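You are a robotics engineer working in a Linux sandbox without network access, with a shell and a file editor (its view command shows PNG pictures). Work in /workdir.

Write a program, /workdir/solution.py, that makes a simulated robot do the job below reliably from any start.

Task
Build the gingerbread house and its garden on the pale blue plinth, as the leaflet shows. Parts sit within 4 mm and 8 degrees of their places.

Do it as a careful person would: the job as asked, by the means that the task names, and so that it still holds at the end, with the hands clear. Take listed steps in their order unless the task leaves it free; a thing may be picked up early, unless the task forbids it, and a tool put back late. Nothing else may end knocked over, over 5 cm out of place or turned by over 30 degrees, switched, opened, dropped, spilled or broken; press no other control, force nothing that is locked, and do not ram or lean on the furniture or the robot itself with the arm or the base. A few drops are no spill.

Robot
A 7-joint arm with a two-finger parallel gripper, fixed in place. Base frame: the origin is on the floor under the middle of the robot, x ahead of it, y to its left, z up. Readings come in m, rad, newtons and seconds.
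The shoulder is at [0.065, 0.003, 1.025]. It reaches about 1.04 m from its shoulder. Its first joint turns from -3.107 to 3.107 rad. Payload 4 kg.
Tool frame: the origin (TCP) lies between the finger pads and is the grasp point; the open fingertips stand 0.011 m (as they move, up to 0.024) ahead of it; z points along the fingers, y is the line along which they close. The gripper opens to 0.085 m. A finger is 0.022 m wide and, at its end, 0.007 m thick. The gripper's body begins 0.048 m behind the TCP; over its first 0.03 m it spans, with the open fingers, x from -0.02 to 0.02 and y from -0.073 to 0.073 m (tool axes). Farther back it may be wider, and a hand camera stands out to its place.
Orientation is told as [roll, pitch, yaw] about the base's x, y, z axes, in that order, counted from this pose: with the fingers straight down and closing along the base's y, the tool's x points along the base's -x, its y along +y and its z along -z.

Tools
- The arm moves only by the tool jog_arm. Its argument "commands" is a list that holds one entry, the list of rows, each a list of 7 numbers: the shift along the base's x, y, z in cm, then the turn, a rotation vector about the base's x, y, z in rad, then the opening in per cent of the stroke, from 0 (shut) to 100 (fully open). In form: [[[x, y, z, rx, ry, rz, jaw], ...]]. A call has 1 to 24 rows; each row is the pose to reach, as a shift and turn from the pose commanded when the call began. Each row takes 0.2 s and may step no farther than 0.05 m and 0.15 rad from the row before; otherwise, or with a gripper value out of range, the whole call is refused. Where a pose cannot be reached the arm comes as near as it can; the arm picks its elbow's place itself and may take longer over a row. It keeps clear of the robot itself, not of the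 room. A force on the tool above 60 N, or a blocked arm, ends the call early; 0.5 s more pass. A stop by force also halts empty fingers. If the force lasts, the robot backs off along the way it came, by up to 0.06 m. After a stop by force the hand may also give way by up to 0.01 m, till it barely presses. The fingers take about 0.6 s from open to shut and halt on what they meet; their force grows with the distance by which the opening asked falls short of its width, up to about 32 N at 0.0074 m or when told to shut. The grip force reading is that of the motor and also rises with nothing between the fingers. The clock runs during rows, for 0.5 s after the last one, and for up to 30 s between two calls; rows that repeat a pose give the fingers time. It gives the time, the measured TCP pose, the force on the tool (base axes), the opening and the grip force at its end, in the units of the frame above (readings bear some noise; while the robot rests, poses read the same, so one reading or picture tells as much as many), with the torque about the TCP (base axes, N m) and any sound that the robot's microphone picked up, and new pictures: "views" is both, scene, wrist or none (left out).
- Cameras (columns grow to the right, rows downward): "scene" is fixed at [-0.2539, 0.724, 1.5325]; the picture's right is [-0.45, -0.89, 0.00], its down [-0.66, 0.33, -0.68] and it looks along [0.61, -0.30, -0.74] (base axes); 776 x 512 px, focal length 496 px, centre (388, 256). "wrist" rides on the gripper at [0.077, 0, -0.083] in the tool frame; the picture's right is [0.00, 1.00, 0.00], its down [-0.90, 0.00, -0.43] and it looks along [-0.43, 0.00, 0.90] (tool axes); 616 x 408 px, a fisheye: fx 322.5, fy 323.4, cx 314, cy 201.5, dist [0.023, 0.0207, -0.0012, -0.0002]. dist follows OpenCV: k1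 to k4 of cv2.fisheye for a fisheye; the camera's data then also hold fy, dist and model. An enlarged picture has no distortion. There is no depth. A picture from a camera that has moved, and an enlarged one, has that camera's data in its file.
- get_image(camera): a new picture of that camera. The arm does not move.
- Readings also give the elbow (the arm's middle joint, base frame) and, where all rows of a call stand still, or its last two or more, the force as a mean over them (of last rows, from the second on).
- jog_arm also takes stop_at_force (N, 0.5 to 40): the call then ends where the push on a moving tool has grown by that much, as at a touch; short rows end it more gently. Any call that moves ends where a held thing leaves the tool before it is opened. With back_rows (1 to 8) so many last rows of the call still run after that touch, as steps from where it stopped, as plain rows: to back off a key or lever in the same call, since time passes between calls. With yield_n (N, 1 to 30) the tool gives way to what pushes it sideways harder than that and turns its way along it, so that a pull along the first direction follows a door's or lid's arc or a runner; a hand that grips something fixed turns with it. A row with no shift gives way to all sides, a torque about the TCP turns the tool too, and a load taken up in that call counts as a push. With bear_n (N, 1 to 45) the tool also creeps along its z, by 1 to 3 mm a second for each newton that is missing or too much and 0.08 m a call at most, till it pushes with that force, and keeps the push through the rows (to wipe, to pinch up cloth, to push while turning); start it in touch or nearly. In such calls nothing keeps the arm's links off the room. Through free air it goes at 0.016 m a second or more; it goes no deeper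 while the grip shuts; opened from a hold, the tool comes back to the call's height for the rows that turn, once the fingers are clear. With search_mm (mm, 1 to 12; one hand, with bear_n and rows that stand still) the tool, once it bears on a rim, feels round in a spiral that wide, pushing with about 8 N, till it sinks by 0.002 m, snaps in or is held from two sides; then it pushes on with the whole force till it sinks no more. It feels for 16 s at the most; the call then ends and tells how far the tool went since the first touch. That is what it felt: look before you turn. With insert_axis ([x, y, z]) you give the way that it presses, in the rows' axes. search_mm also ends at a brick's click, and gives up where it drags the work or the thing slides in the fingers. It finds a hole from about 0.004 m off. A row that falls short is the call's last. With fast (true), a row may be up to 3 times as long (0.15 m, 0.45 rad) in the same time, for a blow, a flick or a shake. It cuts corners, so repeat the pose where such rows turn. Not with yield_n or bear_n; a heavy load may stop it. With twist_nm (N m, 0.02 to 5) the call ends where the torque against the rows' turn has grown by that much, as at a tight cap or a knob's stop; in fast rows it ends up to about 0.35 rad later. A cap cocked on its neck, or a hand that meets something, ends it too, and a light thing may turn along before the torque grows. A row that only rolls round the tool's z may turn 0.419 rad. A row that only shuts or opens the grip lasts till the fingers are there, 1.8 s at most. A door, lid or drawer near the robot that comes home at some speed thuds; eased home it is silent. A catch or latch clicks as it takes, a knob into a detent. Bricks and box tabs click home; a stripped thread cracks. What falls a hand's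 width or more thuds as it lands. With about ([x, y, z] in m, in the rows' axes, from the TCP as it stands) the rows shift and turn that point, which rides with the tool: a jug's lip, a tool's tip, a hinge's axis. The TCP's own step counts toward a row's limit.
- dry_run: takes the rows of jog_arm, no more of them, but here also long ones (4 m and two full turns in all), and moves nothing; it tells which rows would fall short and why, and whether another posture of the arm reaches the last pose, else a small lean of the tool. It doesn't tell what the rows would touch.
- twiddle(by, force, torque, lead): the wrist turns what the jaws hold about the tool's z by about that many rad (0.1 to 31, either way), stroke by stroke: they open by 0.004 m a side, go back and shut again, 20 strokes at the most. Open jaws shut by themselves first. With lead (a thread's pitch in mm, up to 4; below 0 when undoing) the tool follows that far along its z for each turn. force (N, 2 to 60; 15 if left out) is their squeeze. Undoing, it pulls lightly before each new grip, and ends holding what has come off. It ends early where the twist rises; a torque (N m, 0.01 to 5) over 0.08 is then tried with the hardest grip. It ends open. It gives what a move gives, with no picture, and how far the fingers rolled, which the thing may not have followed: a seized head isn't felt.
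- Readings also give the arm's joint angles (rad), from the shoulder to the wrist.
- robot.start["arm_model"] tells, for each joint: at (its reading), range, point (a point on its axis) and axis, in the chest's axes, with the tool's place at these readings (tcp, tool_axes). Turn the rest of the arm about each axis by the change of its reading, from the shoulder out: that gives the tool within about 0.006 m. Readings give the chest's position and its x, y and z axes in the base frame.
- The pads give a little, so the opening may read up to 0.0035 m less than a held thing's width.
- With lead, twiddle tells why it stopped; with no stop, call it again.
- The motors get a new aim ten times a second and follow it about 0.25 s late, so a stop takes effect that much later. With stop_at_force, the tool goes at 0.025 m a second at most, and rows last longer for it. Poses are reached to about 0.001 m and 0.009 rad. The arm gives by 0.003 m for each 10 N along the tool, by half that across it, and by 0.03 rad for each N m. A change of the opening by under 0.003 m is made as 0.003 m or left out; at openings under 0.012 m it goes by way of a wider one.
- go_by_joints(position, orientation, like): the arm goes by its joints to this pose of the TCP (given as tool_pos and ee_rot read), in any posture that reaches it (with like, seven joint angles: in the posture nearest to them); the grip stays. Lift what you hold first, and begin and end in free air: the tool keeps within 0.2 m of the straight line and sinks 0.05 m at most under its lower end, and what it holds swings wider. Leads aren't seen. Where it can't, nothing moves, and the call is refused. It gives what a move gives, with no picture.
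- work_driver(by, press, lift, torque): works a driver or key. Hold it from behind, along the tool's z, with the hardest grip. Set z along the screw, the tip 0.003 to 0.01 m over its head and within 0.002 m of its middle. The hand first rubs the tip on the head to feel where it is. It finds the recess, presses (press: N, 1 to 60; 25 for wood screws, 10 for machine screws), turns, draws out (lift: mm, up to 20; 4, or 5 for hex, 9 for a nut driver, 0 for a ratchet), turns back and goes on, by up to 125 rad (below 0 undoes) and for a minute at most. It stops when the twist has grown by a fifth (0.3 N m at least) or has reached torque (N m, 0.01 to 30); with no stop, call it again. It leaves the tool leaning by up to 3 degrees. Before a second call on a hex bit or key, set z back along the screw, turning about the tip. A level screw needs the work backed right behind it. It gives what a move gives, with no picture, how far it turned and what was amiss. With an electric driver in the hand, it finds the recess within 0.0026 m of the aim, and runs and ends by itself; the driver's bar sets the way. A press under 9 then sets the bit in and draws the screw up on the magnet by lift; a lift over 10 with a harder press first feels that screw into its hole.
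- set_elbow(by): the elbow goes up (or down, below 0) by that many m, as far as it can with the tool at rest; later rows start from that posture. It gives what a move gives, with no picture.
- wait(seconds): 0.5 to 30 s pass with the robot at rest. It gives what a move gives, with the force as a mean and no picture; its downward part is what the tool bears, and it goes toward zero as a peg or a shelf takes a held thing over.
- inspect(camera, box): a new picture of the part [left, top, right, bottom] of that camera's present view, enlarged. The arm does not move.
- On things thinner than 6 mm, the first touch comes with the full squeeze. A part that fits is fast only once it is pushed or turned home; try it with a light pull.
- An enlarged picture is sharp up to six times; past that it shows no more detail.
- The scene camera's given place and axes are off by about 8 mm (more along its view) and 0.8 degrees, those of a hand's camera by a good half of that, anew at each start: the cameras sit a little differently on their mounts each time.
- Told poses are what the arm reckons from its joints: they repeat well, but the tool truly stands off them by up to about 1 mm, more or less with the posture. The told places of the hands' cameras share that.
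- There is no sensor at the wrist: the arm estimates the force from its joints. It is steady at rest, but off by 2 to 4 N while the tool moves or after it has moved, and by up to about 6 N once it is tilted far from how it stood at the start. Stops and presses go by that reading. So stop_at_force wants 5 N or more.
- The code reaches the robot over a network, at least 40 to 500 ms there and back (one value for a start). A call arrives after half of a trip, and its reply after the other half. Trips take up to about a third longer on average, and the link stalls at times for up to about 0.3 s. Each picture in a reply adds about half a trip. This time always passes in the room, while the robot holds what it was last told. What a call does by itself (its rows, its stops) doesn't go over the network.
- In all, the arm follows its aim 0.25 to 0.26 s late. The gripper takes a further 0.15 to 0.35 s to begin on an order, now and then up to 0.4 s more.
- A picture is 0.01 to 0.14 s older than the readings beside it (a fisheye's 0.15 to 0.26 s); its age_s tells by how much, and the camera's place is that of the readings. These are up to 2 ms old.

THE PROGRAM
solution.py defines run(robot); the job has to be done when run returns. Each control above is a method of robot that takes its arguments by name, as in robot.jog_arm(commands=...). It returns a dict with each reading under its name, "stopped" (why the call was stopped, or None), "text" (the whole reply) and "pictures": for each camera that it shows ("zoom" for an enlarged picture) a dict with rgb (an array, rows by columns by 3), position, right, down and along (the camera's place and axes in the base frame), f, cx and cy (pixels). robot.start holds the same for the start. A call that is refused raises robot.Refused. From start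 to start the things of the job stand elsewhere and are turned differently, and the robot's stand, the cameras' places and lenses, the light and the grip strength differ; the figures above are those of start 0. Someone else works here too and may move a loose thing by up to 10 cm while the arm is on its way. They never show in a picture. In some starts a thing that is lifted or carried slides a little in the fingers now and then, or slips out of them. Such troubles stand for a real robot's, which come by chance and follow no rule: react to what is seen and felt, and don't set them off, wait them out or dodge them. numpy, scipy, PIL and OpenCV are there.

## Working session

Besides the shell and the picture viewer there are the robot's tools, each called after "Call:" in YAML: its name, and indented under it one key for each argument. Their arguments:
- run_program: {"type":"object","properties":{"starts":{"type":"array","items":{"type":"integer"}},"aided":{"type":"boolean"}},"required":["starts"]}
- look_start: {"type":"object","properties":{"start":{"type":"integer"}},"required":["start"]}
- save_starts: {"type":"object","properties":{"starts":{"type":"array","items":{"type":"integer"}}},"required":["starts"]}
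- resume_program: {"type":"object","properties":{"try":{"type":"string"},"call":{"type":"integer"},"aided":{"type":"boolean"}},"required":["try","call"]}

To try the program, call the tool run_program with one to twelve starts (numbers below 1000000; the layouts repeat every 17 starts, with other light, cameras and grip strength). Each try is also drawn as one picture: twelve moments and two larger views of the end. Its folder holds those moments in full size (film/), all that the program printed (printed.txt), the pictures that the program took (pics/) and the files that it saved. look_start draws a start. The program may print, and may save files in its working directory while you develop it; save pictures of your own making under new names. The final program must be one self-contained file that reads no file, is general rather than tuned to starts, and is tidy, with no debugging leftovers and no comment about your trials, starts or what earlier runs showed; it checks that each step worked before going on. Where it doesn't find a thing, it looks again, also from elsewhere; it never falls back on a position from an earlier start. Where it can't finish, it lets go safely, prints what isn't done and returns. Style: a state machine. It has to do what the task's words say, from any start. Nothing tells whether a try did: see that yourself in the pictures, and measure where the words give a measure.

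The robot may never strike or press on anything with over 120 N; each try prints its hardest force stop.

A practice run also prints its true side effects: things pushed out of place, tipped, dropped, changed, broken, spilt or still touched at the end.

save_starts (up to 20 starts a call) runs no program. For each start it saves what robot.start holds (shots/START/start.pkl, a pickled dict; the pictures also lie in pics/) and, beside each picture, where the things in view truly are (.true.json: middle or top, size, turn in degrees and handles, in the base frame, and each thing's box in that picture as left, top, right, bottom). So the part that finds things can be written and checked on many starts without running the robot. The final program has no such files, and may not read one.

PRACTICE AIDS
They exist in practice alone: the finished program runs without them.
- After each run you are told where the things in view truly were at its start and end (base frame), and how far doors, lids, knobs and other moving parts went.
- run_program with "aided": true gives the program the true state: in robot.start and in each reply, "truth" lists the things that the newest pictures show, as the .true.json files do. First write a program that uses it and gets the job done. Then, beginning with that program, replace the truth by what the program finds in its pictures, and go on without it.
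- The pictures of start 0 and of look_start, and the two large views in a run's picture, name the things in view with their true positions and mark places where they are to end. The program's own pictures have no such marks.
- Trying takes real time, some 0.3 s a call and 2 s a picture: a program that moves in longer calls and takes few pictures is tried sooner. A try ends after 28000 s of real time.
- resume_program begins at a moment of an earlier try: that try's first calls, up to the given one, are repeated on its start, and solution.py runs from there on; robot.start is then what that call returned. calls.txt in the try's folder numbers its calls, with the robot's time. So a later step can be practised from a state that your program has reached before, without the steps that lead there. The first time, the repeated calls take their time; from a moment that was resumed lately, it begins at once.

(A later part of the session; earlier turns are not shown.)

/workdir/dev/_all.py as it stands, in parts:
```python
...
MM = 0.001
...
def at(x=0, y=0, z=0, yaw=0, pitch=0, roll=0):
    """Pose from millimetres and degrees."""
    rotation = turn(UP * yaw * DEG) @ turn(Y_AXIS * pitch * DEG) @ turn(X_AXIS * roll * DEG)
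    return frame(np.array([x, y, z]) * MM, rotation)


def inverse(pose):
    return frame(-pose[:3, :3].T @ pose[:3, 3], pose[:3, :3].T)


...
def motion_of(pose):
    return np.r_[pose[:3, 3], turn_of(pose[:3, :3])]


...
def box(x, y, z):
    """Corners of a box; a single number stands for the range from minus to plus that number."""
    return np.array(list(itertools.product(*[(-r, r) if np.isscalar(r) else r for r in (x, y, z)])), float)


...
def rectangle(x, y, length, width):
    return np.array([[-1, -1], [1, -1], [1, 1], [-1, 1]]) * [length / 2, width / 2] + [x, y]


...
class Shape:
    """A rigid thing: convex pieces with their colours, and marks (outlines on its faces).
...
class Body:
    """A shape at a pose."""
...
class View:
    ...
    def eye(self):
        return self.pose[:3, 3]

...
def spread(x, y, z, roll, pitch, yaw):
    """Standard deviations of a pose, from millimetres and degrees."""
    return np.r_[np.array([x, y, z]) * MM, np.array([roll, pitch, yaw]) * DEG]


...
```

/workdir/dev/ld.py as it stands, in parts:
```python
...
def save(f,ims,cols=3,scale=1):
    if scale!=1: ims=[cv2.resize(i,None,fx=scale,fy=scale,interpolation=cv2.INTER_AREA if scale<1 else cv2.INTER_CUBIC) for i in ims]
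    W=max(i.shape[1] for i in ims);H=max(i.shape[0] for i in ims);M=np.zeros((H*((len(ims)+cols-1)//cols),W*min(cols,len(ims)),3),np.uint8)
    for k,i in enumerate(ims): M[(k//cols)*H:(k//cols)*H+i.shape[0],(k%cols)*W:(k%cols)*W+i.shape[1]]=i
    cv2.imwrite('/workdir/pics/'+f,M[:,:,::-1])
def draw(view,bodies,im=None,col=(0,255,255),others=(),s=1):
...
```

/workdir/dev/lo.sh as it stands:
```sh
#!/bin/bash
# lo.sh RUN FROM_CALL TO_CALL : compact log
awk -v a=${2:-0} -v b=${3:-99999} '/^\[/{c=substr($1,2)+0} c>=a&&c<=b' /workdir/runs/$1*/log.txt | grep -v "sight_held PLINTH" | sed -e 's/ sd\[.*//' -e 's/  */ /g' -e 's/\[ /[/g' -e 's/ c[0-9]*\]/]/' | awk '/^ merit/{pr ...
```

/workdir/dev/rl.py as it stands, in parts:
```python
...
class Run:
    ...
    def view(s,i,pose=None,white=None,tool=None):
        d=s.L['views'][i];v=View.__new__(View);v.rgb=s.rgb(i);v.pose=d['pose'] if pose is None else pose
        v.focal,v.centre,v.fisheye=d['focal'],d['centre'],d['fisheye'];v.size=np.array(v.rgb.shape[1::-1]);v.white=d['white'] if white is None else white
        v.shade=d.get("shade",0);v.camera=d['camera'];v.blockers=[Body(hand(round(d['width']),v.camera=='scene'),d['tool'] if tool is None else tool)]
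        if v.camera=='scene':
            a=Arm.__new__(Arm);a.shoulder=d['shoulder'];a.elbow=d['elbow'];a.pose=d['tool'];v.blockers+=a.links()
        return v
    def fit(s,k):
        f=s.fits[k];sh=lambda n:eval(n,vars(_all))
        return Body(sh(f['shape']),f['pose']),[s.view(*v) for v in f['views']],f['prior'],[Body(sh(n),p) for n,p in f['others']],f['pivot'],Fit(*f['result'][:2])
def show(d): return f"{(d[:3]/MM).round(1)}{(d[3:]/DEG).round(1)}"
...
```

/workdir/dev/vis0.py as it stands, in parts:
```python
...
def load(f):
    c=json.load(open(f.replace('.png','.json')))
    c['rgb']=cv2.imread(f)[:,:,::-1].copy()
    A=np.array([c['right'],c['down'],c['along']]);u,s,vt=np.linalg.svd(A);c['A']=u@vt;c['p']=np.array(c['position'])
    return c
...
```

View /workdir/pics/m.png

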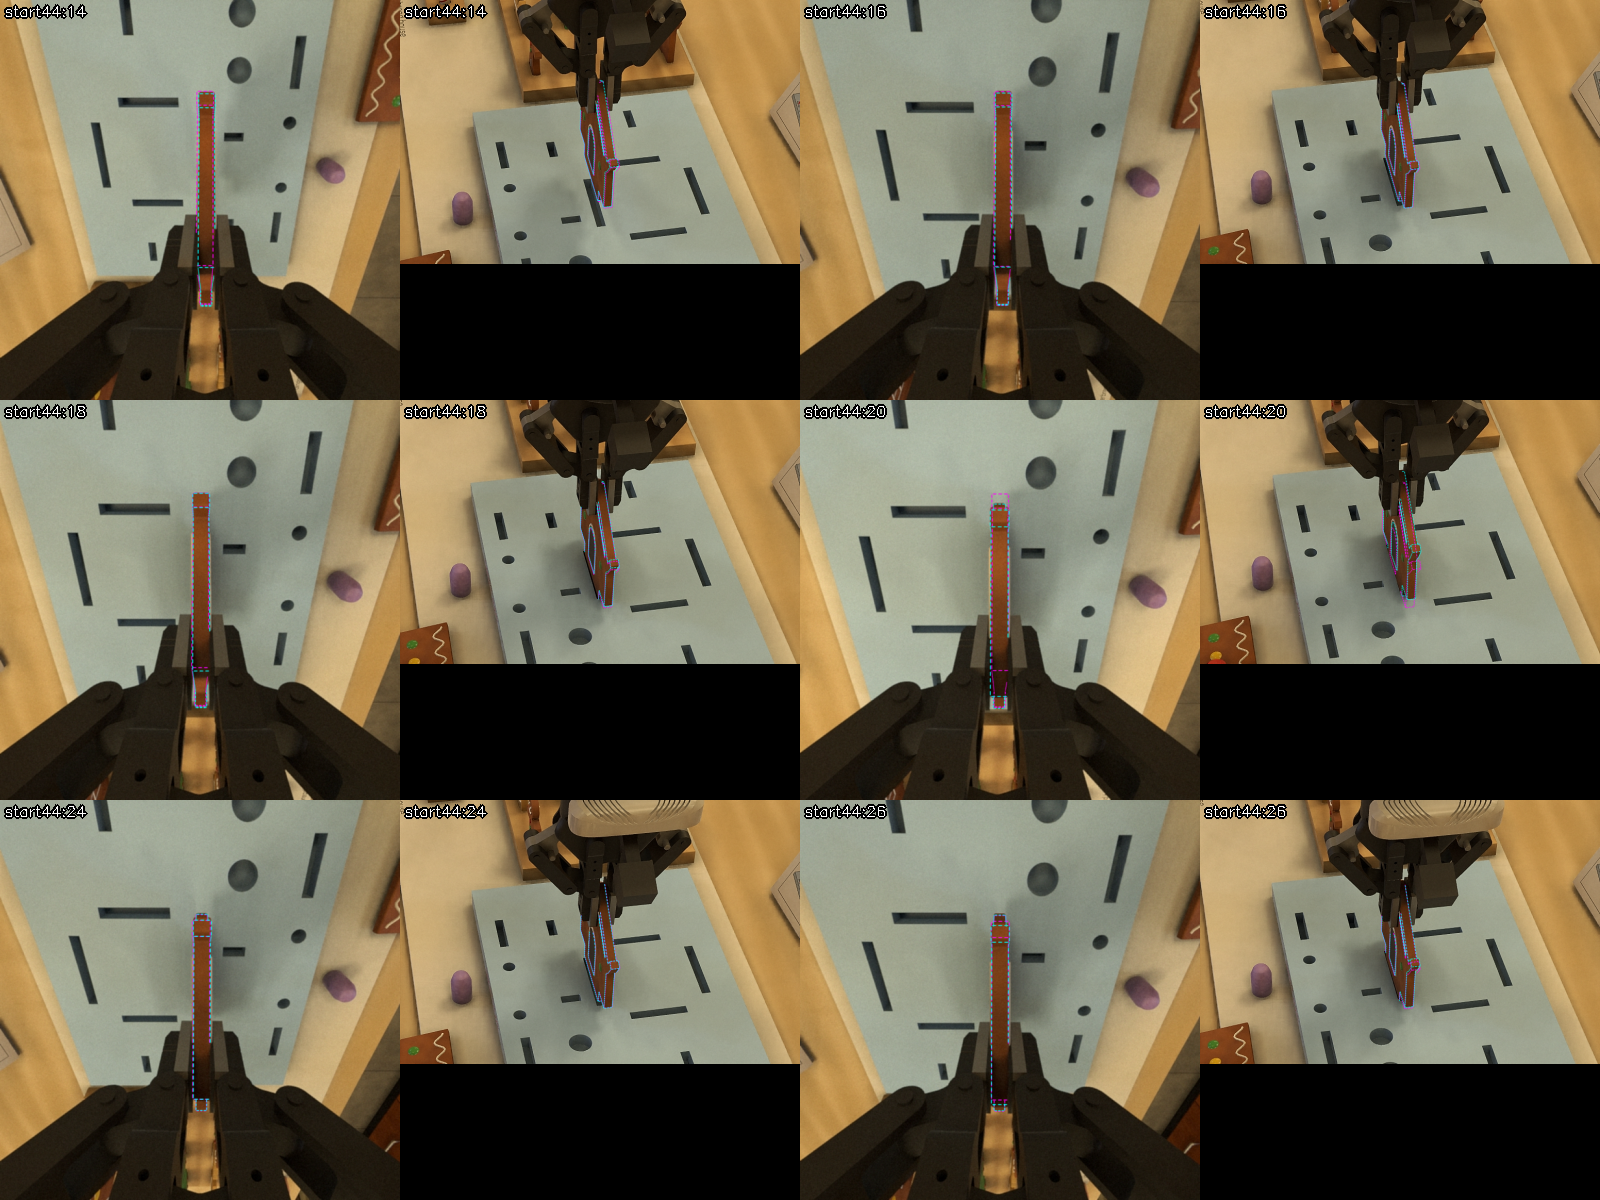

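```bash
cd /workdir && bash dev/lo.sh 026_start44 200 430 130 | grep -v "^\[.*\(align\|lift\|carry\|approach\)"| head -90; grep -h "release\|choose.*done=True" runs/026_start44/log.txt | sed -e 's/  */ /g' -e 's/w[0-9].*off/off/' -e 's/ t[0-9]* c[0-9]*//' | cut -c1-100
```

```text
[201 t215] reach door gable w15.7 g0.0 F[-1. 1. -1.] 
 fit67 sight_part DOOR_GABLE m0.70 d[-0.5 0.4 -0.4][0.6 0.1 0.1]
[206 t223] grip w19.5 g0.0 F[-2. 0. -0.] plan 0.0 g0.0 pk0.0 z[-0. -0.2 -1. ] x[0. 1. -0.2] -> z[0. 0. -1.] x[0. 1. -0.] r2 True
 fit68 sight_part DOOR_GABLE m0.72 d[-1.7 0.1 -0.6][0.1 1.5 0. ]
 ask 6.2 -> 7.2/3.1
 fit70 sight_held DOOR_GABLE m0.66 d[-1.7 -0.5 -2.8][-0.6 -1.1 -0.3]
 fit72 sight_held DOOR_GABLE m0.63 d[-0.4 0.1 -1. ][-0.1 -0. 0.1]
[222 t236] insert w6.7 g3.1 F[-1. 0. -1.] off[-0.3 0.6 15.9][-0.1 -0.3 -0.1] done=False
 fit74 sight_held DOOR_GABLE m0.70 d[0.9 0.5 -0.2][0.2 -0.7 0. ]
 fit76 sight_held DOOR_GABLE m0.63 d[0.4 -0.6 3.1][-0.3 0.7 0.1]
[233 t244] withdraw w6.7 g3.7 F[-2. 1. 2.] off[1. 0.3 4.6][-0.3 0.1 -0.1] done=False
 fit78 sight_held DOOR_GABLE m0.66 d[0.9 0.9 2.5][0.5 -1.3 -0.1]
 fit80 sight_held DOOR_GABLE m0.67 d[0.1 -0. 0.1][0.1 -0. 0. ]
[243 t250] insert w6.7 g3.5 F[-3. 1. -1.] off[-0.4 0.4 17.2][0. 0.1 -0.2] done=False
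 fit82 sight_held DOOR_GABLE m0.71 d[0.5 -0.6 -0. ][-0.4 -0.1 0. ]
 fit84 sight_held DOOR_GABLE m0.64 d[0.2 0.4 2.9][0.4 -1.8 -0. ]
[254 t258] withdraw w6.7 g3.5 F[-2. 1. 2.] off[-0.5 0.1 4.2][0.3 -1.8 -0.1] done=False
 fit86 sight_held DOOR_GABLE m0.62 d[0.8 0.3 1.9][0.1 -1.3 0. ]
 fit88 sight_held DOOR_GABLE m0.60 d[0.3 -0.2 0.2][-0.1 -0.2 -0.1]
[264 t264] insert w6.7 g3.3 F[-3. 0. -2.] off[0.2 0.3 17.8][0.2 -0.3 -0.2] done=False
 fit90 sight_held DOOR_GABLE m0.65 d[-0. 0.3 0.1][0.1 -0.2 -0.1]
 fit92 sight_held DOOR_GABLE m0.77 d[6.7 -1.2 4.9][-0.6 -9.4 -0.1]
[275 t273] withdraw w6.7 g3.4 F[-1. 2. 2.] off[6.2 -1.4 6.3][-0.2 -9.7 -0.4] done=False
 fit94 sight_held DOOR_GABLE m0.67 d[-0.2 0.1 0.1][-0.1 -0.1 -0.1]
 fit96 sight_held DOOR_GABLE m0.61 d[-5.5 1.2 1.1][0.8 2.9 0.2]
 fit98 sight_held DOOR_GABLE m0.64 d[-0.6 -0.2 -0.9][0. 0.2 0.1]
[290 t282] insert w6.7 g2.6 F[0. 1. -3.] off[-1. 0.3 16.6][-0. 0.3 0.3] done=False
 fit100 sight_held DOOR_GABLE m0.66 d[0.1 0. 0.2][0. -0.2 0.1]
 fit102 sight_held DOOR_GABLE m0.68 d[5.5 -0.7 8.5][-0.6 -2.8 -0.3]
[301 t291] withdraw w7.2 g3.1 F[-0. 1. 2.] off[4.9 0.2 9.5][-0.5 -2.6 0. ] done=False
 fit104 sight_held DOOR_GABLE m0.59 d[-4.1 0.3 1. ][0.5 2. 0.2]
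 fit106 sight_held DOOR_GABLE m0.56 d[-0.3 0.4 -0.4][0.1 -0. -0.1]
[311 t297] insert w6.7 g2.8 F[-2. 1. -2.] off[-0.7 0.4 16.9][-0. -0.2 0.2] done=False
 fit108 sight_held DOOR_GABLE m0.63 d[0.5 -0.4 0.4][-0.6 -1.4 0.2]
 fit110 sight_held DOOR_GABLE m0.74 d[2.4 0.3 5.2][0.3 -3.1 -0.2]
[322 t306] withdraw w6.7 g3.1 F[-3. 1. 1.] off[3.5 -0.1 6.3][-0.2 -4.2 0.2] done=False
 fit112 sight_held DOOR_GABLE m0.67 d[-0.7 0.5 0.8][0.2 -3.1 -0. ]
 fit114 sight_held DOOR_GABLE m0.66 d[-0.1 -0.2 -0.9][0. 0.1 0. ]
[332 t312] insert w6.7 g3.6 F[-1. -0. -3.] off[-0.4 0.3 16.6][-0. -0. 0.1] done=False
 fit116 sight_held DOOR_GABLE m0.69 d[-0.7 -0.6 -0.4][-0.4 0.3 0.2]
 fit118 sight_held DOOR_GABLE m0.73 d[-0.6 -0.2 0.1][-0.1 0.9 0. ]
[343 t320] release w6.7 g3.2 F[-1. 2. -0.] off[-2.7 0.1 0.8][-0.4 1.2 0.2] done=False
[345 t325] check w15.7 g0.0 F[-1. 2. -2.] off[0. 0. 0.][0. 0. 0.] done=False
 fit119 confirm DOOR_GABLE m0.67 d[-2.6 0. -3. ][-0.4 -0.6 0.2]
[348 t326] choose door gable w15.7 g0.1 F[-1. 2. -2.] off[-2.6 0. -3. ][-0.4 -0.6 0.2] done=False
[348 t326] examine door gable w15.7 g0.1 F[-1. 2. -2.] 
 fit120 examine DOOR_GABLE m0.59 d[2.4 0.3 5.3][0.4 0.8 0.1]
 at_rest door gable m0.02 [-23. 4. 8.] up[-0. 1. 0.1] x[-0.5 0.9 -0. ]
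 seated door gable m0.66 [-16. -0. 42.] up[-0. -0. 1.] x[0. -1. -0.]
[358 t341] choose door gable w15.7 g0.1 F[-1. 1. -1.] off[-0.1 -0.2 2.4][-0.5 0.3 0.3] done=True
[358 t341] reach window gable w15.7 g0.1 F[-1. 1. -1.] 
 fit121 sight_part WINDOW_GABLE m0.87 d[-0.9 -0.2 -0.1][-0.1 0.1 0. ]
[363 t350] grip w19.5 g0.2 F[-2. 1. -1.] plan 0.0 g0.0 pk0.0 z[-0. 0. -1.] x[-0. -1. 0.] -> z[-0. 0. -1.] x[-0. -1. 0.] r2 True
 fit122 sight_part WINDOW_GABLE m0.88 d[-0.6 -0.1 0.1][-0. 0.3 -0. ]
 ask 6.2 -> 7.2/3.7
 fit124 sight_held WINDOW_GABLE m0.79 d[2.5 0. 2.4][-0. -0.7 0. ]
 fit126 sight_held WINDOW_GABLE m0.72 d[-0. -0.1 0.1][-0.1 -0. -0. ]
[378 t363] insert w6.7 g3.7 F[-1. 0. -1.] off[0.4 0.7 16.7][0.1 -0.1 0.1] done=False
 fit128 sight_held WINDOW_GABLE m0.79 d[0.9 -0.3 -0.2][-0.3 -0.5 0.1]
 fit130 sight_held WINDOW_GABLE m0.79 d[0. -0.2 -0.5][-0.3 -0.2 -0. ]
[389 t371] release w6.7 g3.4 F[1. -0. 2.] off[1. 0.1 0.9][-0.4 -0.7 0.1] done=False
[391 t376] check w15.7 g0.1 F[-1. 0. -3.] off[0. 0. 0.][0. 0. 0.] done=False
 fit131 confirm WINDOW_GABLE m0.82 d[0.8 -0. 1.6][-0.2 -0.5 -0. ]
[394 t377] choose window gable w15.7 g0.1 F[-1. 0. -3.] off[0.8 -0. 1.6][-0.2 -0.5 -0. ] done=True
[394 t377] reach right wall w15.7 g0.1 F[-1. 0. -3.] 
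 fit132 sight_part WALL m0.91 d[1.2 0.2 0.3][0.1 0. 0. ]
[399 t393] grip w19.5 g0.1 F[-1. 0. -1.] plan 4.0 g0.0 pk0.0 z[-0. 0. -1.] x[-0. -1. 0.] -> z[0. -0. -1.] x[1. -0. -0.] r3 True
 fit133 sight_part WALL m0.84 d[0.2 0.3 0.4][0.1 -0.2 0. ]
 ask 6.2 -> 7.2/3.7
 fit135 sight_held WALL m0.63 d[-0.9 0.2 2.4][0.2 0.2 0.3]
 fit137 sight_held WALL m0.64 d[0.6 -0.1 -0.6][0.2 -0.1 -0.2]
[416 t412] insert w6.7 g3.4 F[-1. 2. -1.] off[-0.1 0.2 16.1][0.4 0.1 -0.2] done=False
 fit139 sight_held WALL m0.69 d[-0.1 0.9 -0.5][1.1 -0.3 0.1]
 fit141 sight_held WALL m0.62 d[-0.1 0.5 -0.3][0.4 -0. -0.1]
[427 t420] release w6.7 g2.2 F[-2. -1. 2.] off[-0.1 0.9 1.1][1.6 -0.1 -0.2] done=False
[429 t425] check w15.7 g0.2 F[-1. 1. -2.] off[0. 0. 0.][0. 0. 0.] done=False
 fit142 confirm WALL m0.70 d[0.1 1.6 1.7][1.2 -0.2 -0. ]
[187] release off[-2.6 0.1 -0.6][-0.3 -2.9 0.1] done=False
[343] release off[-2.7 0.1 0.8][-0.4 1.2 0.2] done=False
[358] choose door gable off[-0.1 -0.2 2.4][-0.5 0.3 0.3] done=True
[389] release off[1. 0.1 0.9][-0.4 -0.7 0.1] done=False
[394] choose window gable off[ 0.8 -0. 1.6][-0.2 -0.5 -0. ] done=True
[427] release off[-0.1 0.9 1.1][ 1.6 -0.1 -0.2] done=False
[432] choose right wall off[0.1 1.6 1.7][ 1.2 -0.2 -0. ] done=True
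[465] release off[-0.6 -0.8 1.4][-0.9 0.3 -0.2] done=False
[470] choose left wall off[-0.7 -1. 1.6][-0.6 0.2 -0.2] done=True
[510] release off[ 0.2 -0.3 1.2][-0.7 -0.1 0.1] done=False
[515] choose left roof panel off[0.1 0.8 1.1][-0.9 -0.1 0.3] done=True
[553] release off[-0.2 0.1 0.7][ 0.2 -0.3 0.3] done=False
[558] choose right roof panel off[-0.3 -1.1 1.5][ 1.1 -0.2 -0.3] done=True
[593] release off[-0.8 -0.3 1.7][ 0.3 -1. -0. ] done=False
[598] choose ridge roll off[-0.3 0.6 2.1][-1.9 -0.2 0.1] done=True
[636] release off[0.1 0.2 1.2][ 0.4 -0.1 0.1] done=False
[641] choose chimney off[0.5 0.1 2. ][-0.4 -0.5 0.3] done=True
[675] release off[ 0.1 0.4 -0.1][ 0.1 -0.4 0.2] done=False
[680] choose right dark tree half off[ 0.1 0.5 -0.4][ 0.1 -0.5 -0.1] done=True
[713] release off[-0.4 -0. 0.4][-0.4 0.2 0.4] done=False
[718] choose left dark tree half off[-0.7 -0.3 0.2][-0.1 0.6 1.2] done=True
[756] release off[ 0.6 -0.8 0.1][-0.3 -0.2 -0.2] done=False
[761] choose left light tree half off[ 0.1 -0.9 0.2][-0.3 0. 1. ] done=True
[798] release off[-0.2 -0.6 -0.2][-0.4 0.7 1. ] done=False
[803] choose right light tree half off[-0.4 -1.2 0.4][-0.5 0.6 1.6] done=True
[837] release off[0.5 0.1 0.6][-0.1 -0.2 -0.1] done=False
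[842] choose door off[-0.1 0.2 1.1][-0.1 1.4 -0.4] done=True
[982] release off[-2.5 -0.1 6.5][ 0.2 -0.1 0.2] done=False
[987] choose figure off[-1.6 -0.1 -1.4][-0.3 -1.1 0.6] done=True
[1029] release off[0.5 0.2 8. ][ 0. -0.8 0.1] done=False
[1034] choose orange gumdrop off[-0.5 -0.1 2.6][0.4 0.7 0.1] done=True
[1071] release off[ 1.7 -0.3 7.7][-0.1 -1. -0. ] done=False
[1076] choose purple gumdrop off[ 0.3 -0. 0.4][ 0. 0.4 -0. ] done=True
[1108] release off[-1.1 -0.3 -0.5][0.4 3.5 0.1] done=False
[1113] choose right candy stick off[-0.8 -0.4 1.5][-0. 0.2 0. ] done=True
[1143] release off[-0.3 0.1 1.7][ 0.5 0.7 -0.1] done=False
[1249] release off[-2.1 -0. 1.9][-0.4 2.3 -0. ] done=False
[1254] choose left candy stick off[-1.8 0. 0.4][-0.2 -0.7 0.2] done=True
[1291] release off[-0.6 0. 0.4][-0.4 0.8 -0.1] done=False
[1296] choose right fence off[-0.4 0.1 0.1][ 0.5 0. -0.4] done=True
[1330] release off[-0.2 -0.2 1.7][-0.1 -0.6 1. ] done=False
[1335] choose left fence off[-1.6 -0.3 1.9][ 0.2 -0.7 0. ] done=True
```

```bash
cd /workdir && bash dev/lo.sh 026_start44 845 1000 130 | grep -v "^\[.*\(lift\|carry\|approach\)"; cd dev; python - <<'E'
from rl import *
for d in sorted(glob.glob('/workdir/runs/02[346]_*')):
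    L=pickle.load(open(d+'/log.pkl','rb'));S=L['snaps'][-1]
    z=[motion_of(inverse(f['pose'])@f['result'][0]) for f in L['fits'] if f['who']=='sight_held' and f['shape']=='PLINTH']
    # first sighting in hand of each plate, in the tool's axes
    H=[]
    for f in L['fits']:
        if f['who']=='sight_held' and f['state']=='approach' and f['shape'] in('DOOR_GABLE','WINDOW_GABLE','WALL','DARK_TREE','LIGHT_TREE','FIGURE','DOOR'):
            pv=f['pivot'];H.append(pv[:3,:3].T@(f['result'][0][:3,3]-f['pose'][:3,3]))
    print(os.path.basename(d),show(motion_of(S['errors']['wrist'])),'plinth',(np.median(z,0)[:3]/MM).round(1),'hand',(np.median(H,0)/MM).round(1))
E
```

```text
[850 t954] grip w19.5 g0.0 F[-1. 0. -2.] plan 0.7 g0.5 pk0.0 z[-0. -0.4 -0.9] x[-0. -0.9 0.4] -> z[-0. -0.4 -0.9] x[-0. -0.9 0.4] 
 fit254 sight_part FIGURE m0.80 d[-0.6 -0.1 0.3][-0.2 0.7 0.1]
 ask 6.2 -> 6.7/4.5
 fit256 sight_held FIGURE m0.60 d[-0.6 -0.7 -0.2][-0.2 1.2 0.1]
[862 t967] align w6.7 g4.0 F[-2. -1. -2.] off[0.4 -0.6 41. ][-0.3 1.2 0.2] done=False
 fit258 sight_held FIGURE m0.59 d[-0.1 -0.5 -0.4][0. 0.5 0.1]
[866 t968] insert w6.7 g4.3 F[-2. -1. -2.] off[0.1 -0.5 17.3][0.1 0.5 -0.2] done=False
 fit260 sight_held FIGURE m0.61 d[-1.1 -0.2 1. ][-0.5 0.5 -0.2]
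 fit262 sight_held FIGURE m0.63 d[-0.3 -0. 9. ][-0. -4.7 0.2]
[877 t976] withdraw w6.7 g4.1 F[-3. -0. 2.] off[-1.1 -0.1 10.2][-0.4 -4.5 -0. ] done=False
[878 t978] align w6.7 g4.0 F[-3. -0. -1.] off[-1.1 -0.1 10.2][-0.4 -4.5 -0. ] done=False
 fit264 sight_held FIGURE m0.61 d[0.4 0. -0.1][0. -1. -0.2]
[883 t981] align w6.7 g4.0 F[-2. -1. -2.] off[-0.1 0.3 18.4][-0.4 -5.5 -0.2] done=False
 fit266 sight_held FIGURE m0.59 d[-0.3 0.1 -0.1][0.1 -0. 0.2]
[887 t982] insert w6.7 g3.9 F[-1. 0. -1.] off[-0. 0.3 16.7][0.2 -0.4 0.1] done=False
 fit268 sight_held FIGURE m0.62 d[-0.3 -0.2 1. ][-0.2 -0.3 -0.1]
 fit270 sight_held FIGURE m0.65 d[-3.7 0.4 7.5][0.4 -5.9 -0.6]
[898 t990] withdraw w6.7 g3.8 F[-3. -0. 2.] off[-4.2 0.6 8.8][0.3 -6.1 -0.5] done=False
[899 t992] align w6.7 g3.5 F[-2. 2. -2.] off[-4.2 0.6 8.8][0.3 -6.1 -0.5] done=False
 fit272 sight_held FIGURE m0.61 d[-0.5 0.2 -0.1][0.1 0.5 -0. ]
[904 t995] align w6.7 g3.8 F[-2. 0. -1.] off[-4.1 0.8 18. ][0.3 -5.6 -0.6] done=False
 fit274 sight_held FIGURE m0.59 d[2.5 -0.3 -1.9][-0.3 -2.4 0.4]
[909 t998] align w6.7 g3.6 F[-2. 2. -0.] off[1.9 -0.1 15.2][-0. -2.5 0.5] done=False
 fit276 sight_held FIGURE m0.57 d[1.4 -0.2 0.3][-0.4 -2. -0.1]
[913 t999] insert w6.7 g3.6 F[-2. 2. -0.] off[0.9 0.4 17.5][-0.4 -2.3 -0.1] done=False
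 fit278 sight_held FIGURE m0.60 d[1.1 -0.3 0.1][-0.3 -2. 0.1]
 fit280 sight_held FIGURE m0.63 d[-1.1 0. 1.8][0.2 2.5 -0.3]
[924 t1007] withdraw w6.7 g3.2 F[-2. 1. 2.] off[-0.7 -0.9 9. ][0.1 1.1 -0.2] done=False
[925 t1009] align w6.7 g4.0 F[-1. 2. -2.] off[-0.7 -0.9 9. ][0.1 1.1 -0.2] done=False
 fit282 sight_held FIGURE m0.56 d[0. 0.1 0.7][0.5 -2.4 0.1]
[929 t1010] insert w6.7 g3.7 F[-1. 2. -2.] off[0.3 -1. 19.3][0.3 -2.1 -0. ] done=False
 fit284 sight_held FIGURE m0.60 d[2. -0.3 0.5][0.1 -0.4 0.3]
 fit286 sight_held FIGURE m0.55 d[3.1 -0.6 7.2][-1.1 -11.1 0.5]
[940 t1018] withdraw w6.7 g3.8 F[-2. 1. 3.] off[4.3 -0.4 8.4][-1.1 -11.3 0.7] done=False
[941 t1020] align w6.7 g3.7 F[-1. 1. -2.] off[4.3 -0.4 8.4][-1.1 -11.3 0.7] done=False
 fit288 sight_held FIGURE m0.51 d[1. -0.1 1.2][0.1 0.3 -0.3]
[946 t1024] align w6.7 g3.7 F[-1. 1. -2.] off[5. -0. 18.8][-1. -11.1 0.4] done=False
 fit290 sight_held FIGURE m0.42 d[0.2 -0.4 0.1][-0.3 2.4 0.9]
[950 t1024] insert w6.7 g4.2 F[-1. 1. -2.] off[-0.6 0.4 17. ][-0.1 2.1 0.9] done=False
 fit292 sight_held FIGURE m0.47 d[-2.1 0.2 1.4][0.2 2.7 0.1]
 STOPPED jog_arm stopped in row 6: the force on the tool changed by as much as was aske [0.3321, 0.3922, 0.7805] [-0.5, 1.6, -0.3]
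 fit294 sight_held FIGURE m0.47 d[0.1 0.2 0.3][0.4 1.1 -0.5]
[961 t1032] withdraw w6.7 g3.4 F[-1. 3. 1.] off[-0.7 0.9 13. ][0.6 4. -0.3] done=False
[962 t1035] align w6.7 g3.2 F[0. 1. -2.] off[-0.7 0.9 13. ][0.6 4. -0.3] done=False
 fit296 sight_held FIGURE m0.53 d[-1. 0. -0.9][0.2 2. -0.5]
[967 t1038] align w6.7 g3.8 F[-2. 1. -3.] off[-1.2 0.9 17.6][0.6 5.7 -0.7] done=False
 fit298 sight_held FIGURE m0.57 d[-1.7 0.3 -0.9][0.3 0.6 -0.4]
[971 t1038] insert w6.7 g3.5 F[-2. 1. -2.] off[-1.2 -0.4 16.1][-0. 0.7 -0.7] done=False
 fit300 sight_held FIGURE m0.56 d[-0.9 0.3 -0.3][0.3 0.4 -0.1]
 fit302 sight_held FIGURE m0.64 d[0.2 0.1 -0.7][0. -0.4 0.1]
[982 t1046] release w6.7 g3.5 F[-2. 1. 4.] off[-2.5 -0.1 6.5][0.2 -0.1 0.2] done=False
[984 t1051] check w15.7 g0.2 F[-0. -0. -2.] off[0. 0. 0.][0. 0. 0.] done=False
 fit303 confirm FIGURE m0.67 d[-1.6 -0.1 -1.4][-0.3 -1.1 0.6]
[987 t1052] choose figure w15.7 g0.1 F[-0. -0. -2.] off[-1.6 -0.1 -1.4][-0.3 -1.1 0.6] done=True
[987 t1052] examine orange gumdrop w15.7 g0.1 F[-0. -0. -2.] 
 fit304 examine ORANGE_GUMDROP m0.61 d[-0.9 1. 3. ][-2.3 3.7 0.3]
[996 t1067] reach orange gumdrop w15.7 g0.1 F[-1. 1. 0.] 
 fit305 sight_part ORANGE_GUMDROP m0.54 d[0.8 0.8 0.2][0.3 0.3 0. ]
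023_start34 [ 1.1 -4.5 -4.8][ 0.  -0.4 -0.1] plinth [-0.2  0.2  0.3] hand [ 0.6  0.2 -1. ]
023_start35 [ 6.3  2.4 -1. ][ 0.  -0.  -0.5] plinth [-0.2  0.4  0.3] hand [ 0.3 -0.  -0.6]
023_start36 [  4.3   2.  -11.5][ 0.5 -0.3  0.1] plinth [0.1 0.1 0.3] hand [ 0.1  0.3 -0.8]
023_start38 [ 0.3  3.5 -3. ][ 0.5 -0.3  0.2] plinth [0.1 0.2 0.2] hand [ 0.4 -0.  -1. ]
023_start40 [-1.7 -2.4 -7.2][ 0.4 -0.  -0.2] plinth [-0.2  0.1  0.3] hand [ 0.6  0.1 -1.1]
023_start41 [-6.1 -1.  -3.6][-0.1 -0.1  0.1] plinth [-0.3 -0.   0.3] hand [ 0.1 -0.2 -0.2]
024_start37 [ 1.7 -1.6 -2.9][ 0.1 -0.   0.2] plinth [0.2 0.1 0.2] hand [-0.   0.3 -1.9]
024_start39 [ 2.4 -1.3 -7.6][ 0.4 -0.2  0. ] plinth [ 0.1 -0.2  0.3] hand [ 0.1  0.1 -0.5]
024_start42 [-1.   7.7 -0. ][ 0.2 -0.4 -0.2] plinth [-0.2  0.1  0.3] hand [ 0.4 -0.  -1.2]
024_start43 [ 4.4  6.6 -7. ][-0.1  0.   0.2] plinth [ 0.1 -0.3  0.3] hand [-0.1  0.3 -0.2]
024_start44 [1.3 0.  1.4][ 0.2 -0.3  0. ] plinth [-0.1 -2.5  0.3] hand [ 0.9  0.1 -2.8]
024_start45 [-0.8 -0.8 -3.5][ 0.2 -0.1  0. ] plinth [0.1 0.  0.2] hand [ 0.6  0.2 -0.8]
024_start46 [-0.  -0.2  2.4][ 0.1 -0.2  0.2] plinth [-0.1  0.3  0.3] hand [ 0.5  0.  -1.1]
024_start47 [-0.7 -1.4  5.9][ 0.  -0.  -0.1] plinth [-0.3  0.2  0.3] hand [ 0.4  0.2 -1.1]
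024_start48 [2.3 2.5 2.2][ 0.4 -0.3  0.3] plinth [0.1 0.2 0.2] hand [ 0.8  0.3 -0.9]
024_start49 [2.6 4.  4.5][ 0.1  0.1 -0.6] plinth [-0.   0.4  0.2] hand [ 0.4  0.2 -1.2]
024_start50 [ 5.1  3.2 -3.1][0.3 0.1 0.1] plinth [-0.1  0.2  0.3] hand [ 0.4  0.2 -1. ]
026_start44 [ 0.9  1.4 -1.4][ 0.2 -0.1 -0.2] plinth [-0.1 -0.2  0.6] hand [ 0.5  0.1 -1.6]
026_start49 [2.7 4.3 3.9][ 0.1  0.1 -0.5] plinth [0.2 0.1 0.2] hand [ 0.8  0.1 -0.9]
026_start51 [ 2.3 -2.  -6.4][-0.2  0.1  0.3] plinth [-0.2  0.3  0.2] hand [ 0.3  0.2 -0.8]
026_start52 [-3.5 -4.4 -6.5][ 0.8 -0.4 -0.5] plinth [-0.2  0.4  0.4] hand [ 0.5  0.5 -1. ]
026_start53 [ 1.5  0.7 -6.1][-0.4  0.2  0.2] plinth [-0.2  0.2  0.2] hand [-0.  -0.3 -1.1]
026_start54 [1.1 4.8 1.6][ 0.5 -0.4  0.4] plinth [0.1 0.1 0.6] hand [ 1.   0.3 -1.3]
026_start55 [ 3.9  2.6 -2.2][ 0.5 -0.3 -0.2] plinth [-0.2  0.1  0.4] hand [ 0.   0.4 -1. ]
026_start56 [-0.6  4.1 -4.2][-0.   0.1 -0.2] plinth [-0.2  0.1  0.2] hand [ 0.6 -0.2 -1.1]
026_start57 [  0.2   9.2 -11.8][-0.1  0.1  0. ] plinth [-0.  -0.   0.2] hand [ 0.8  0.2 -0.7]
026_start58 [-2.3  0.9 -0.7][0.4 0.1 0.1] plinth [ 0.  -0.1  0.3] hand [ 0.1  0.  -0.6]
```

```bash
cd /workdir/dev && cat ../src/a_geometry.py | sed -n 1,270p
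```

```text
"""Builds the gingerbread house and its garden on the plinth, step by step as the leaflet shows.

The kit's parts are described by their shapes.  Each is found by fitting its shape to the pictures, gripped just
hard enough to carry it, measured again in the hand above its place, let down, and checked.  `Builder` is the state
machine that does this; everything before it is geometry, vision and arm handling.

Poses are 4 x 4 matrices in the base frame, in metres.  Shapes are written down in millimetres.
"""
import collections
import contextlib
import functools
import itertools
import math

import cv2
import numpy as np
from scipy.interpolate import interp1d
from scipy.ndimage import gaussian_filter1d
from scipy.optimize import least_squares
from scipy.spatial import ConvexHull
from scipy.spatial.transform import Rotation, Slerp

MM = 0.001
DEG = math.pi / 180
X_AXIS, Y_AXIS, UP = np.eye(3)


# ---------------------------------------------------------------------------------------------------- geometry

def turn(vector):
    """Rotation matrix of a rotation vector."""
    return cv2.Rodrigues(np.asarray(vector, float))[0]


def turn_of(matrix):
    """Rotation vector of a rotation matrix."""
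    return Rotation.from_matrix(matrix).as_rotvec()


def frame(position=(0, 0, 0), rotation=None):
    pose = np.eye(4)
    pose[:3, 3] = position
    if rotation is not None:
        pose[:3, :3] = rotation
    return pose


def at(x=0, y=0, z=0, yaw=0, pitch=0, roll=0):
    """Pose from millimetres and degrees."""
    rotation = turn(UP * yaw * DEG) @ turn(Y_AXIS * pitch * DEG) @ turn(X_AXIS * roll * DEG)
    return frame(np.array([x, y, z]) * MM, rotation)


def inverse(pose):
    return frame(-pose[:3, :3].T @ pose[:3, 3], pose[:3, :3].T)


def placed(pose, points):
    return np.asarray(points) @ pose[:3, :3].T + pose[:3, 3]


def shifted(pose, shift):
    return frame(pose[:3, 3] + shift, pose[:3, :3])


def motion(six):
    """Pose of a small motion: three shifts, then a rotation vector."""
    return frame(six[:3], turn(six[3:]))


def motion_of(pose):
    return np.r_[pose[:3, 3], turn_of(pose[:3, :3])]


def between(start, end, share):
    return start @ motion(share * motion_of(inverse(start) @ end))


def unit(vectors):
    return vectors / (np.linalg.norm(vectors, axis=-1, keepdims=True) + 1e-12)


def wrapped(angle):
    return (angle + math.pi) % (2 * math.pi) - math.pi


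def turn_between(a, b):
    """Rotation vector that takes the direction a to the direction b by the shortest way."""
    axis = np.cross(a, b)
    return unit(axis) * math.atan2(np.linalg.norm(axis), np.dot(a, b))


def box(x, y, z):
    """Corners of a box; a single number stands for the range from minus to plus that number."""
    return np.array(list(itertools.product(*[(-r, r) if np.isscalar(r) else r for r in (x, y, z)])), float)


def circle(x, y, radius, sides=24):
    angles = np.arange(sides) * 2 * math.pi / sides
    return np.c_[x + radius * np.cos(angles), y + radius * np.sin(angles)]


def rectangle(x, y, length, width):
    return np.array([[-1, -1], [1, -1], [1, 1], [-1, 1]]) * [length / 2, width / 2] + [x, y]


def stroke(start, end, width):
    start, end = np.array(start, float), np.array(end, float)
    side = unit(end - start)[::-1] * [-width / 2, width / 2]
    return np.array([start - side, end - side, end + side, start + side])


def mirrored(outline):
    return [(-a, b) for a, b in outline]


def slab(outline, thickness):
    """Corners of a plate whose outline lies in the x-z plane."""
    return np.array([(x, y, z) for x, z in outline for y in (-thickness / 2, thickness / 2)], float)


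def lathed(profile, sides=24):
    """Corners of a body of revolution about z, from (radius, height) pairs."""
    return np.vstack([np.c_[circle(0, 0, r, sides), np.full(sides, z)] for r, z in profile])


def farthest_shift(shape, before, after):
    """How far any corner of a shape is moved from one pose to another."""
    return np.linalg.norm(placed(after, shape.corners) - placed(before, shape.corners), axis=1).max()


class Shape:
    """A rigid thing: convex pieces with their colours, and marks (outlines on its faces).

    It keeps samples of its edges, for fitting to pictures, and of its skin, for colour and clearance tests.
    """

    def __init__(self, pieces, marks=(), rounding=0.0, spacing=2.5):
        self.rounding, self.spacing = rounding * MM, spacing * MM
        self.hulls = [ConvexHull(np.asarray(corners, float) * MM) for corners, _ in pieces]
        self.colours, self.marks = [colour for _, colour in pieces], marks
        faces = [hull.equations[np.unique(hull.equations.round(6), axis=0, return_index=True)[1]]
                 for hull in self.hulls]
        self.planes = np.vstack(faces)
        self.first_plane = np.cumsum([0] + [len(f) for f in faces[:-1]])
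        self.corners = np.vstack([hull.points[hull.vertices] for hull in self.hulls])
        self.low, self.high = self.corners.min(0), self.corners.max(0)
        self.middle = (self.low + self.high) / 2
        self.radius = np.linalg.norm(self.corners - self.middle, axis=1).max()

    def piece_distances(self, points):
        return np.maximum.reduceat(points @ self.planes[:, :3].T + self.planes[:, 3], self.first_plane, axis=1)

    def distance(self, points):
        """How far each point is outside the shape at least; negative inside."""
        return self.piece_distances(points).min(1)

    def hides(self, points, eye):
        """Whether the shape stands between each point and the eye."""
        ray = eye - points
        offset = points @ self.planes[:, :3].T + self.planes[:, 3] + 0.15 * MM
        rate = ray @ self.planes[:, :3].T
        crossing = -offset / np.where(np.abs(rate) < 1e-12, 1e-12, rate)
        enter = np.maximum.reduceat(np.where(rate <= -1e-12, crossing, 0.0), self.first_plane, axis=1)
        leave = np.minimum.reduceat(np.where(rate > -1e-12, crossing, 1.0), self.first_plane, axis=1)
        return (np.maximum(enter, 0) < np.minimum(leave, 1)).any(1)

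    def _bare(self, points, piece):
        distances = self.piece_distances(points)
        distances[:, piece] = 1
        return distances.min(1) > 0.1 * MM

    def _along(self, start, end):
        length = np.linalg.norm(end - start)
        count = int(min(40, max(1, round(length / self.spacing))))
        return start + np.outer((np.arange(count) + 0.5) / count, end - start), length / count

    def edges(self):
        """Samples of the edges: point, tangent, both faces' normals, outward direction, length and colour."""
        rows = []
        for piece, hull in enumerate(self.hulls):
            for face, neighbours in enumerate(hull.neighbors):
                for other in neighbours[neighbours > face]:
                    first, second = hull.equations[[face, other], :3]
                    start, end = hull.points[np.intersect1d(hull.simplices[face], hull.simplices[other])]
                    if first @ second > 0.9999 or np.linalg.norm(end - start) < 0.9 * MM:
                        continue
                    points, length = self._along(start, end)
                    rows += [(p, unit(end - start), first, second, unit(first + second), length, self.colours[piece])
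                             for p in points[self._bare(points, piece)]]
        for plane, outline, colour in self.marks:
            corners = placed(plane, np.c_[np.asarray(outline) * MM, np.zeros(len(outline))])
            normal = plane[:3, 2]
            for start, end in zip(corners, np.roll(corners, -1, 0)):
                outward = unit(np.cross(end - start, normal))
                outward *= np.sign(outward @ (start - corners.mean(0)))
                points, length = self._along(start, end)
                rows += [(p, unit(end - start), normal, normal, outward, length, colour) for p in points]
        return [np.array(column) for column in zip(*rows)]

    def skin(self):
        """Evenly spread samples of the surface: point, normal and colour."""
        rng, rows = np.random.default_rng(0), []
        for piece, hull in enumerate(self.hulls):
            triangles = hull.points[hull.simplices]
            areas = np.linalg.norm(np.cross(*(triangles[:, 1:] - triangles[:, :1]).transpose(1, 0, 2)), axis=1)
            count = int(min(3000, hull.area / self.spacing ** 2)) + 1
            face = np.searchsorted(np.cumsum(areas), (np.arange(count) + 0.5) / count * areas.sum())
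            points = np.einsum("nk,nkd->nd", rng.dirichlet([1, 1, 1], count), triangles[face])
            bare = self._bare(points, piece)
            rows += [(p, n, self.colours[piece]) for p, n in zip(points[bare], hull.equations[face[bare], :3])]
        points, normals, colours = (np.array(column) for column in zip(*rows))
        colours = colours.astype("U12")
        for plane, outline, colour in self.marks:
            flat = placed(inverse(plane), points) / MM
            sides = ConvexHull(outline).equations
            colours[(np.abs(flat[:, 2]) < 2) & ((flat[:, :2] @ sides[:, :2].T + sides[:, 2]).max(1) < 0)] = colour
        return points, normals, colours

    def cloud(self):
        """Corners, edges and skin, thinned out for clearance tests."""
        points = np.vstack([self.corners, self.edges[0], self.skin[0]])
        return points[np.unique(np.floor(points / (2 * self.spacing)), axis=0, return_index=True)[1]]


class Body:
    """A shape at a pose."""

    def __init__(self, shape, pose):
        self.shape, self.pose = shape, pose

    @property
    def middle(self):
        return placed(self.pose, self.shape.middle)

    def distance(self, points, within):
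        """Least distance of the points from the body, or `within` if none is nearer than that."""
        local = (points - self.pose[:3, 3]) @ self.pose[:3, :3]
        near = local[((local > self.shape.low - within) & (local < self.shape.high + within)).all(1)]
        return min(within, self.shape.distance(near).min()) if len(near) else within

    def hides(self, points, eye):
        back = inverse(self.pose)
        points, eye = placed(back, points), placed(back, eye)
        rays, middle = unit(points - eye), self.shape.middle - eye
        near = middle @ middle - np.maximum(rays @ middle, 0) ** 2 < self.shape.radius ** 2
        hidden = np.zeros(len(points), bool)
        if near.any():
            hidden[near] = self.shape.hides(points[near], eye)
        return hidden


def gaps(movers, bodies, within):
    """For each of the bodies, its least distance from any of the movers, up to `within`."""
    points = np.vstack([placed(mover.pose, mover.shape.cloud) for mover in movers])
    low, high = points.min(0), points.max(0)
    result = np.full(len(bodies), within)
    for index, body in enumerate(bodies):
        middle = body.middle
        if np.linalg.norm(middle - np.clip(middle, low, high)) < body.shape.radius + within:
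            result[index] = body.distance(points, within)
        if 0 < result[index] < within:
            corners = placed(body.pose, body.shape.corners)
            result[index] = min(mover.distance(corners, result[index]) for mover in movers)
    return result
```

```bash
cd /workdir/dev && python - <<'E'
from rl import *
ims=[]
for n,i in (('026_start44',1),('026_start56',3)):
    R=Run(n);S=R.L['snaps'][-1];d=R.L['views'][i];v=R.view(i,pose=d['pose']@S['errors']['wrist'])
    h=v.blockers[0];v.blockers=[]
    im=draw(v,[h],s=4)
    ims.append(np.hstack([im[800:1500,350:1000],im[800:1500,1500:2150]]))
    print(d['width'])
save('m.png',ims,1)
E
```

```text
85.1
85.2
```

View /workdir/pics/m.png

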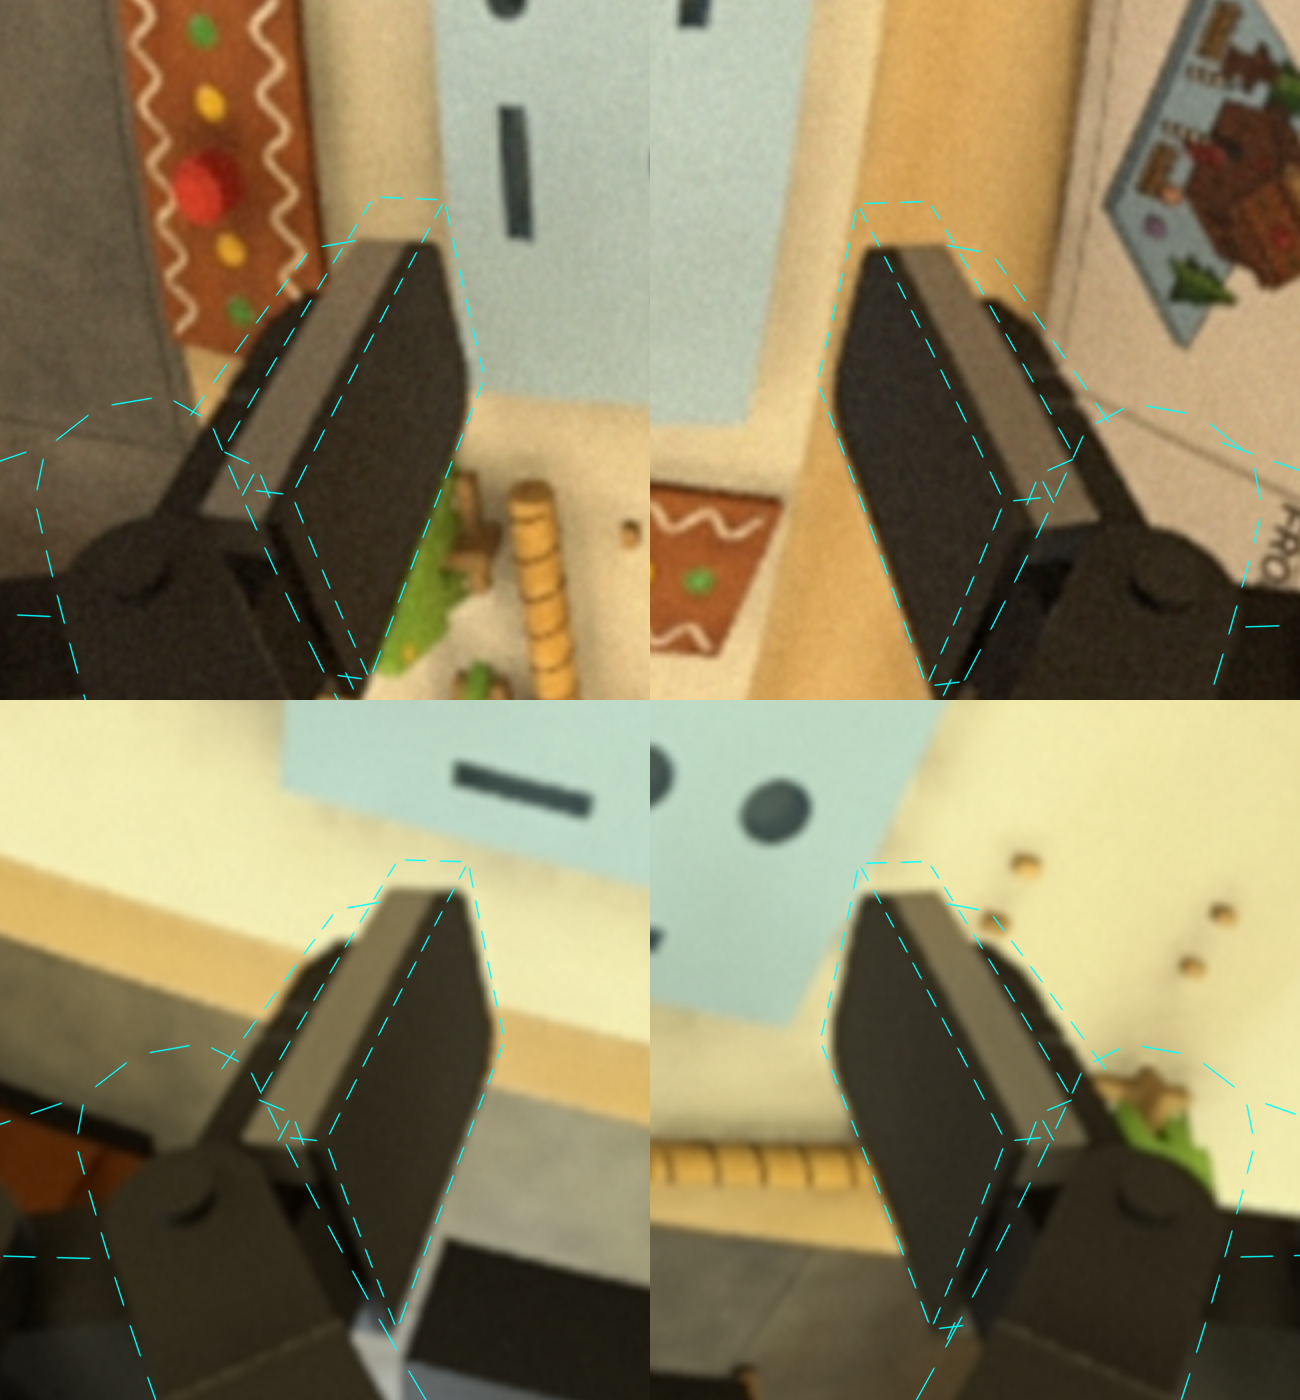

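```bash
cd /workdir/dev && cat > t36.py <<'E'
from rl import *
def calviews(n):
    R=Run(n);S=R.L['snaps'][-1];out=[]
    idx=sorted({f['views'][0][0] for f in R.fits if f['who']=='calibrate'})[-5:]
    for i in idx:
        d=R.L['views'][i];v=R.view(i,pose=inverse(d['tool'])@d['pose']@S['errors']['wrist']);v.blockers=[];v.white=None;out.append(v)
    return out
def tips(p):
    a,h,pad,t,tip,L,a2=p
    f=[box(a,(h,h+pad),(tip-L,tip)),box(a2,(h+pad,h+t),(tip-L,tip))]
    return Shape([(c*[1,s,1],'dark') for c in f for s in (1,-1)])
def tips2(p):
    a,h,pad,t,tip,L=p
    return Shape([(box(a,(h,h+t),(tip-L,tip))*[1,s,1],'dark') for s in (1,-1)],[(at(a,0,0,pitch=90),rectangle(-(tip-L/2),s*(h+(pad+t)/2),L,t-pad),'dark') for s in (1,-1)],spacing=1.5)
if __name__=='__main__':
    V={n:calviews(n) for n in ('026_start44','026_start56','026_start51','024_start47','023_start36','026_start57')}
    p=np.array([11,42.6,2,7,8.5,37.5]);poses={n:np.eye(4) for n in V}
    def ev(p,prior):
        S=tips2(p);r={n:fit(Body(S,poses[n]),V[n],prior) for n in V};return np.mean([x.quality for x in r.values()]),r
    q,r=ev(p,spread(1.5,1.5,1.5,.1,.1,.1));poses={n:r[n].pose for n in V};print(q,[show(motion_of(x)) for x in poses.values()])
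    for step in (.6,.3):
        for k in (0,2,3,5):
            for s in (1,-1):
                while True:
                    p2=p.copy();p2[k]+=s*step;q2,r2=ev(p2,spread(.6,.6,.6,.1,.1,.1))
                    if q2>q+.001: p,q,r=p2,q2,r2
                    else: break
        print(p,q,[show(motion_of(x.pose)) for x in r.values()])
    ims=[]
    for n in list(V)[:2]:
        im=draw(V[n][1],[Body(tips2(p),r[n].pose)],s=4);ims.append(np.hstack([im[950:1550,400:1000],im[950:1550,1500:2100]]))
    save('m.png',ims,1)
E
time python t36.py
```

```text
0.7031931068901609 ['[-0.7  0.2 -0.5][-0.   0.1  0. ]', '[-0.7  0.3  1.4][ 0. -0. -0.]', '[-0.7  0.6  0.3][ 0. -0. -0.]', '[-0.6  0.5  1. ][ 0.  -0.1 -0. ]', '[-0.5  0.4  0.6][ 0. -0.  0.]', '[-0.8  0.3  0.5][ 0.  -0.1 -0. ]']
[10.4 42.6  2.   7.   8.5 35.1] 0.7678016148309824 ['[-0.4  0.2 -2.6][0. 0. 0.]', '[-0.5  0.3 -0.4][-0.  -0.1 -0. ]', '[-0.4  0.6 -1.3][ 0.  0. -0.]', '[-0.4  0.5 -1. ][ 0.  -0.2 -0. ]', '[-0.3  0.5 -1.1][-0.1 -0.1  0.1]', '[-0.4  0.4  0.3][-0.  -0.2  0. ]']
[10.1 42.6  2.   7.6  8.5 34.8] 0.7787079922948602 ['[-0.7  0.2 -2.2][0.  0.  0.1]', '[-0.8  0.3 -0.2][ 0.  -0.1 -0. ]', '[-0.8  0.6 -1.2][ 0.1 -0.  -0. ]', '[-0.6  0.4 -0.7][ 0.  -0.1 -0.1]', '[-0.7  0.4 -0.9][ 0.  -0.1  0. ]', '[-0.7  0.4  0.5][-0.  -0.1  0. ]']
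real	0m34.201s
user	1m5.641s
sys	0m0.968s
```

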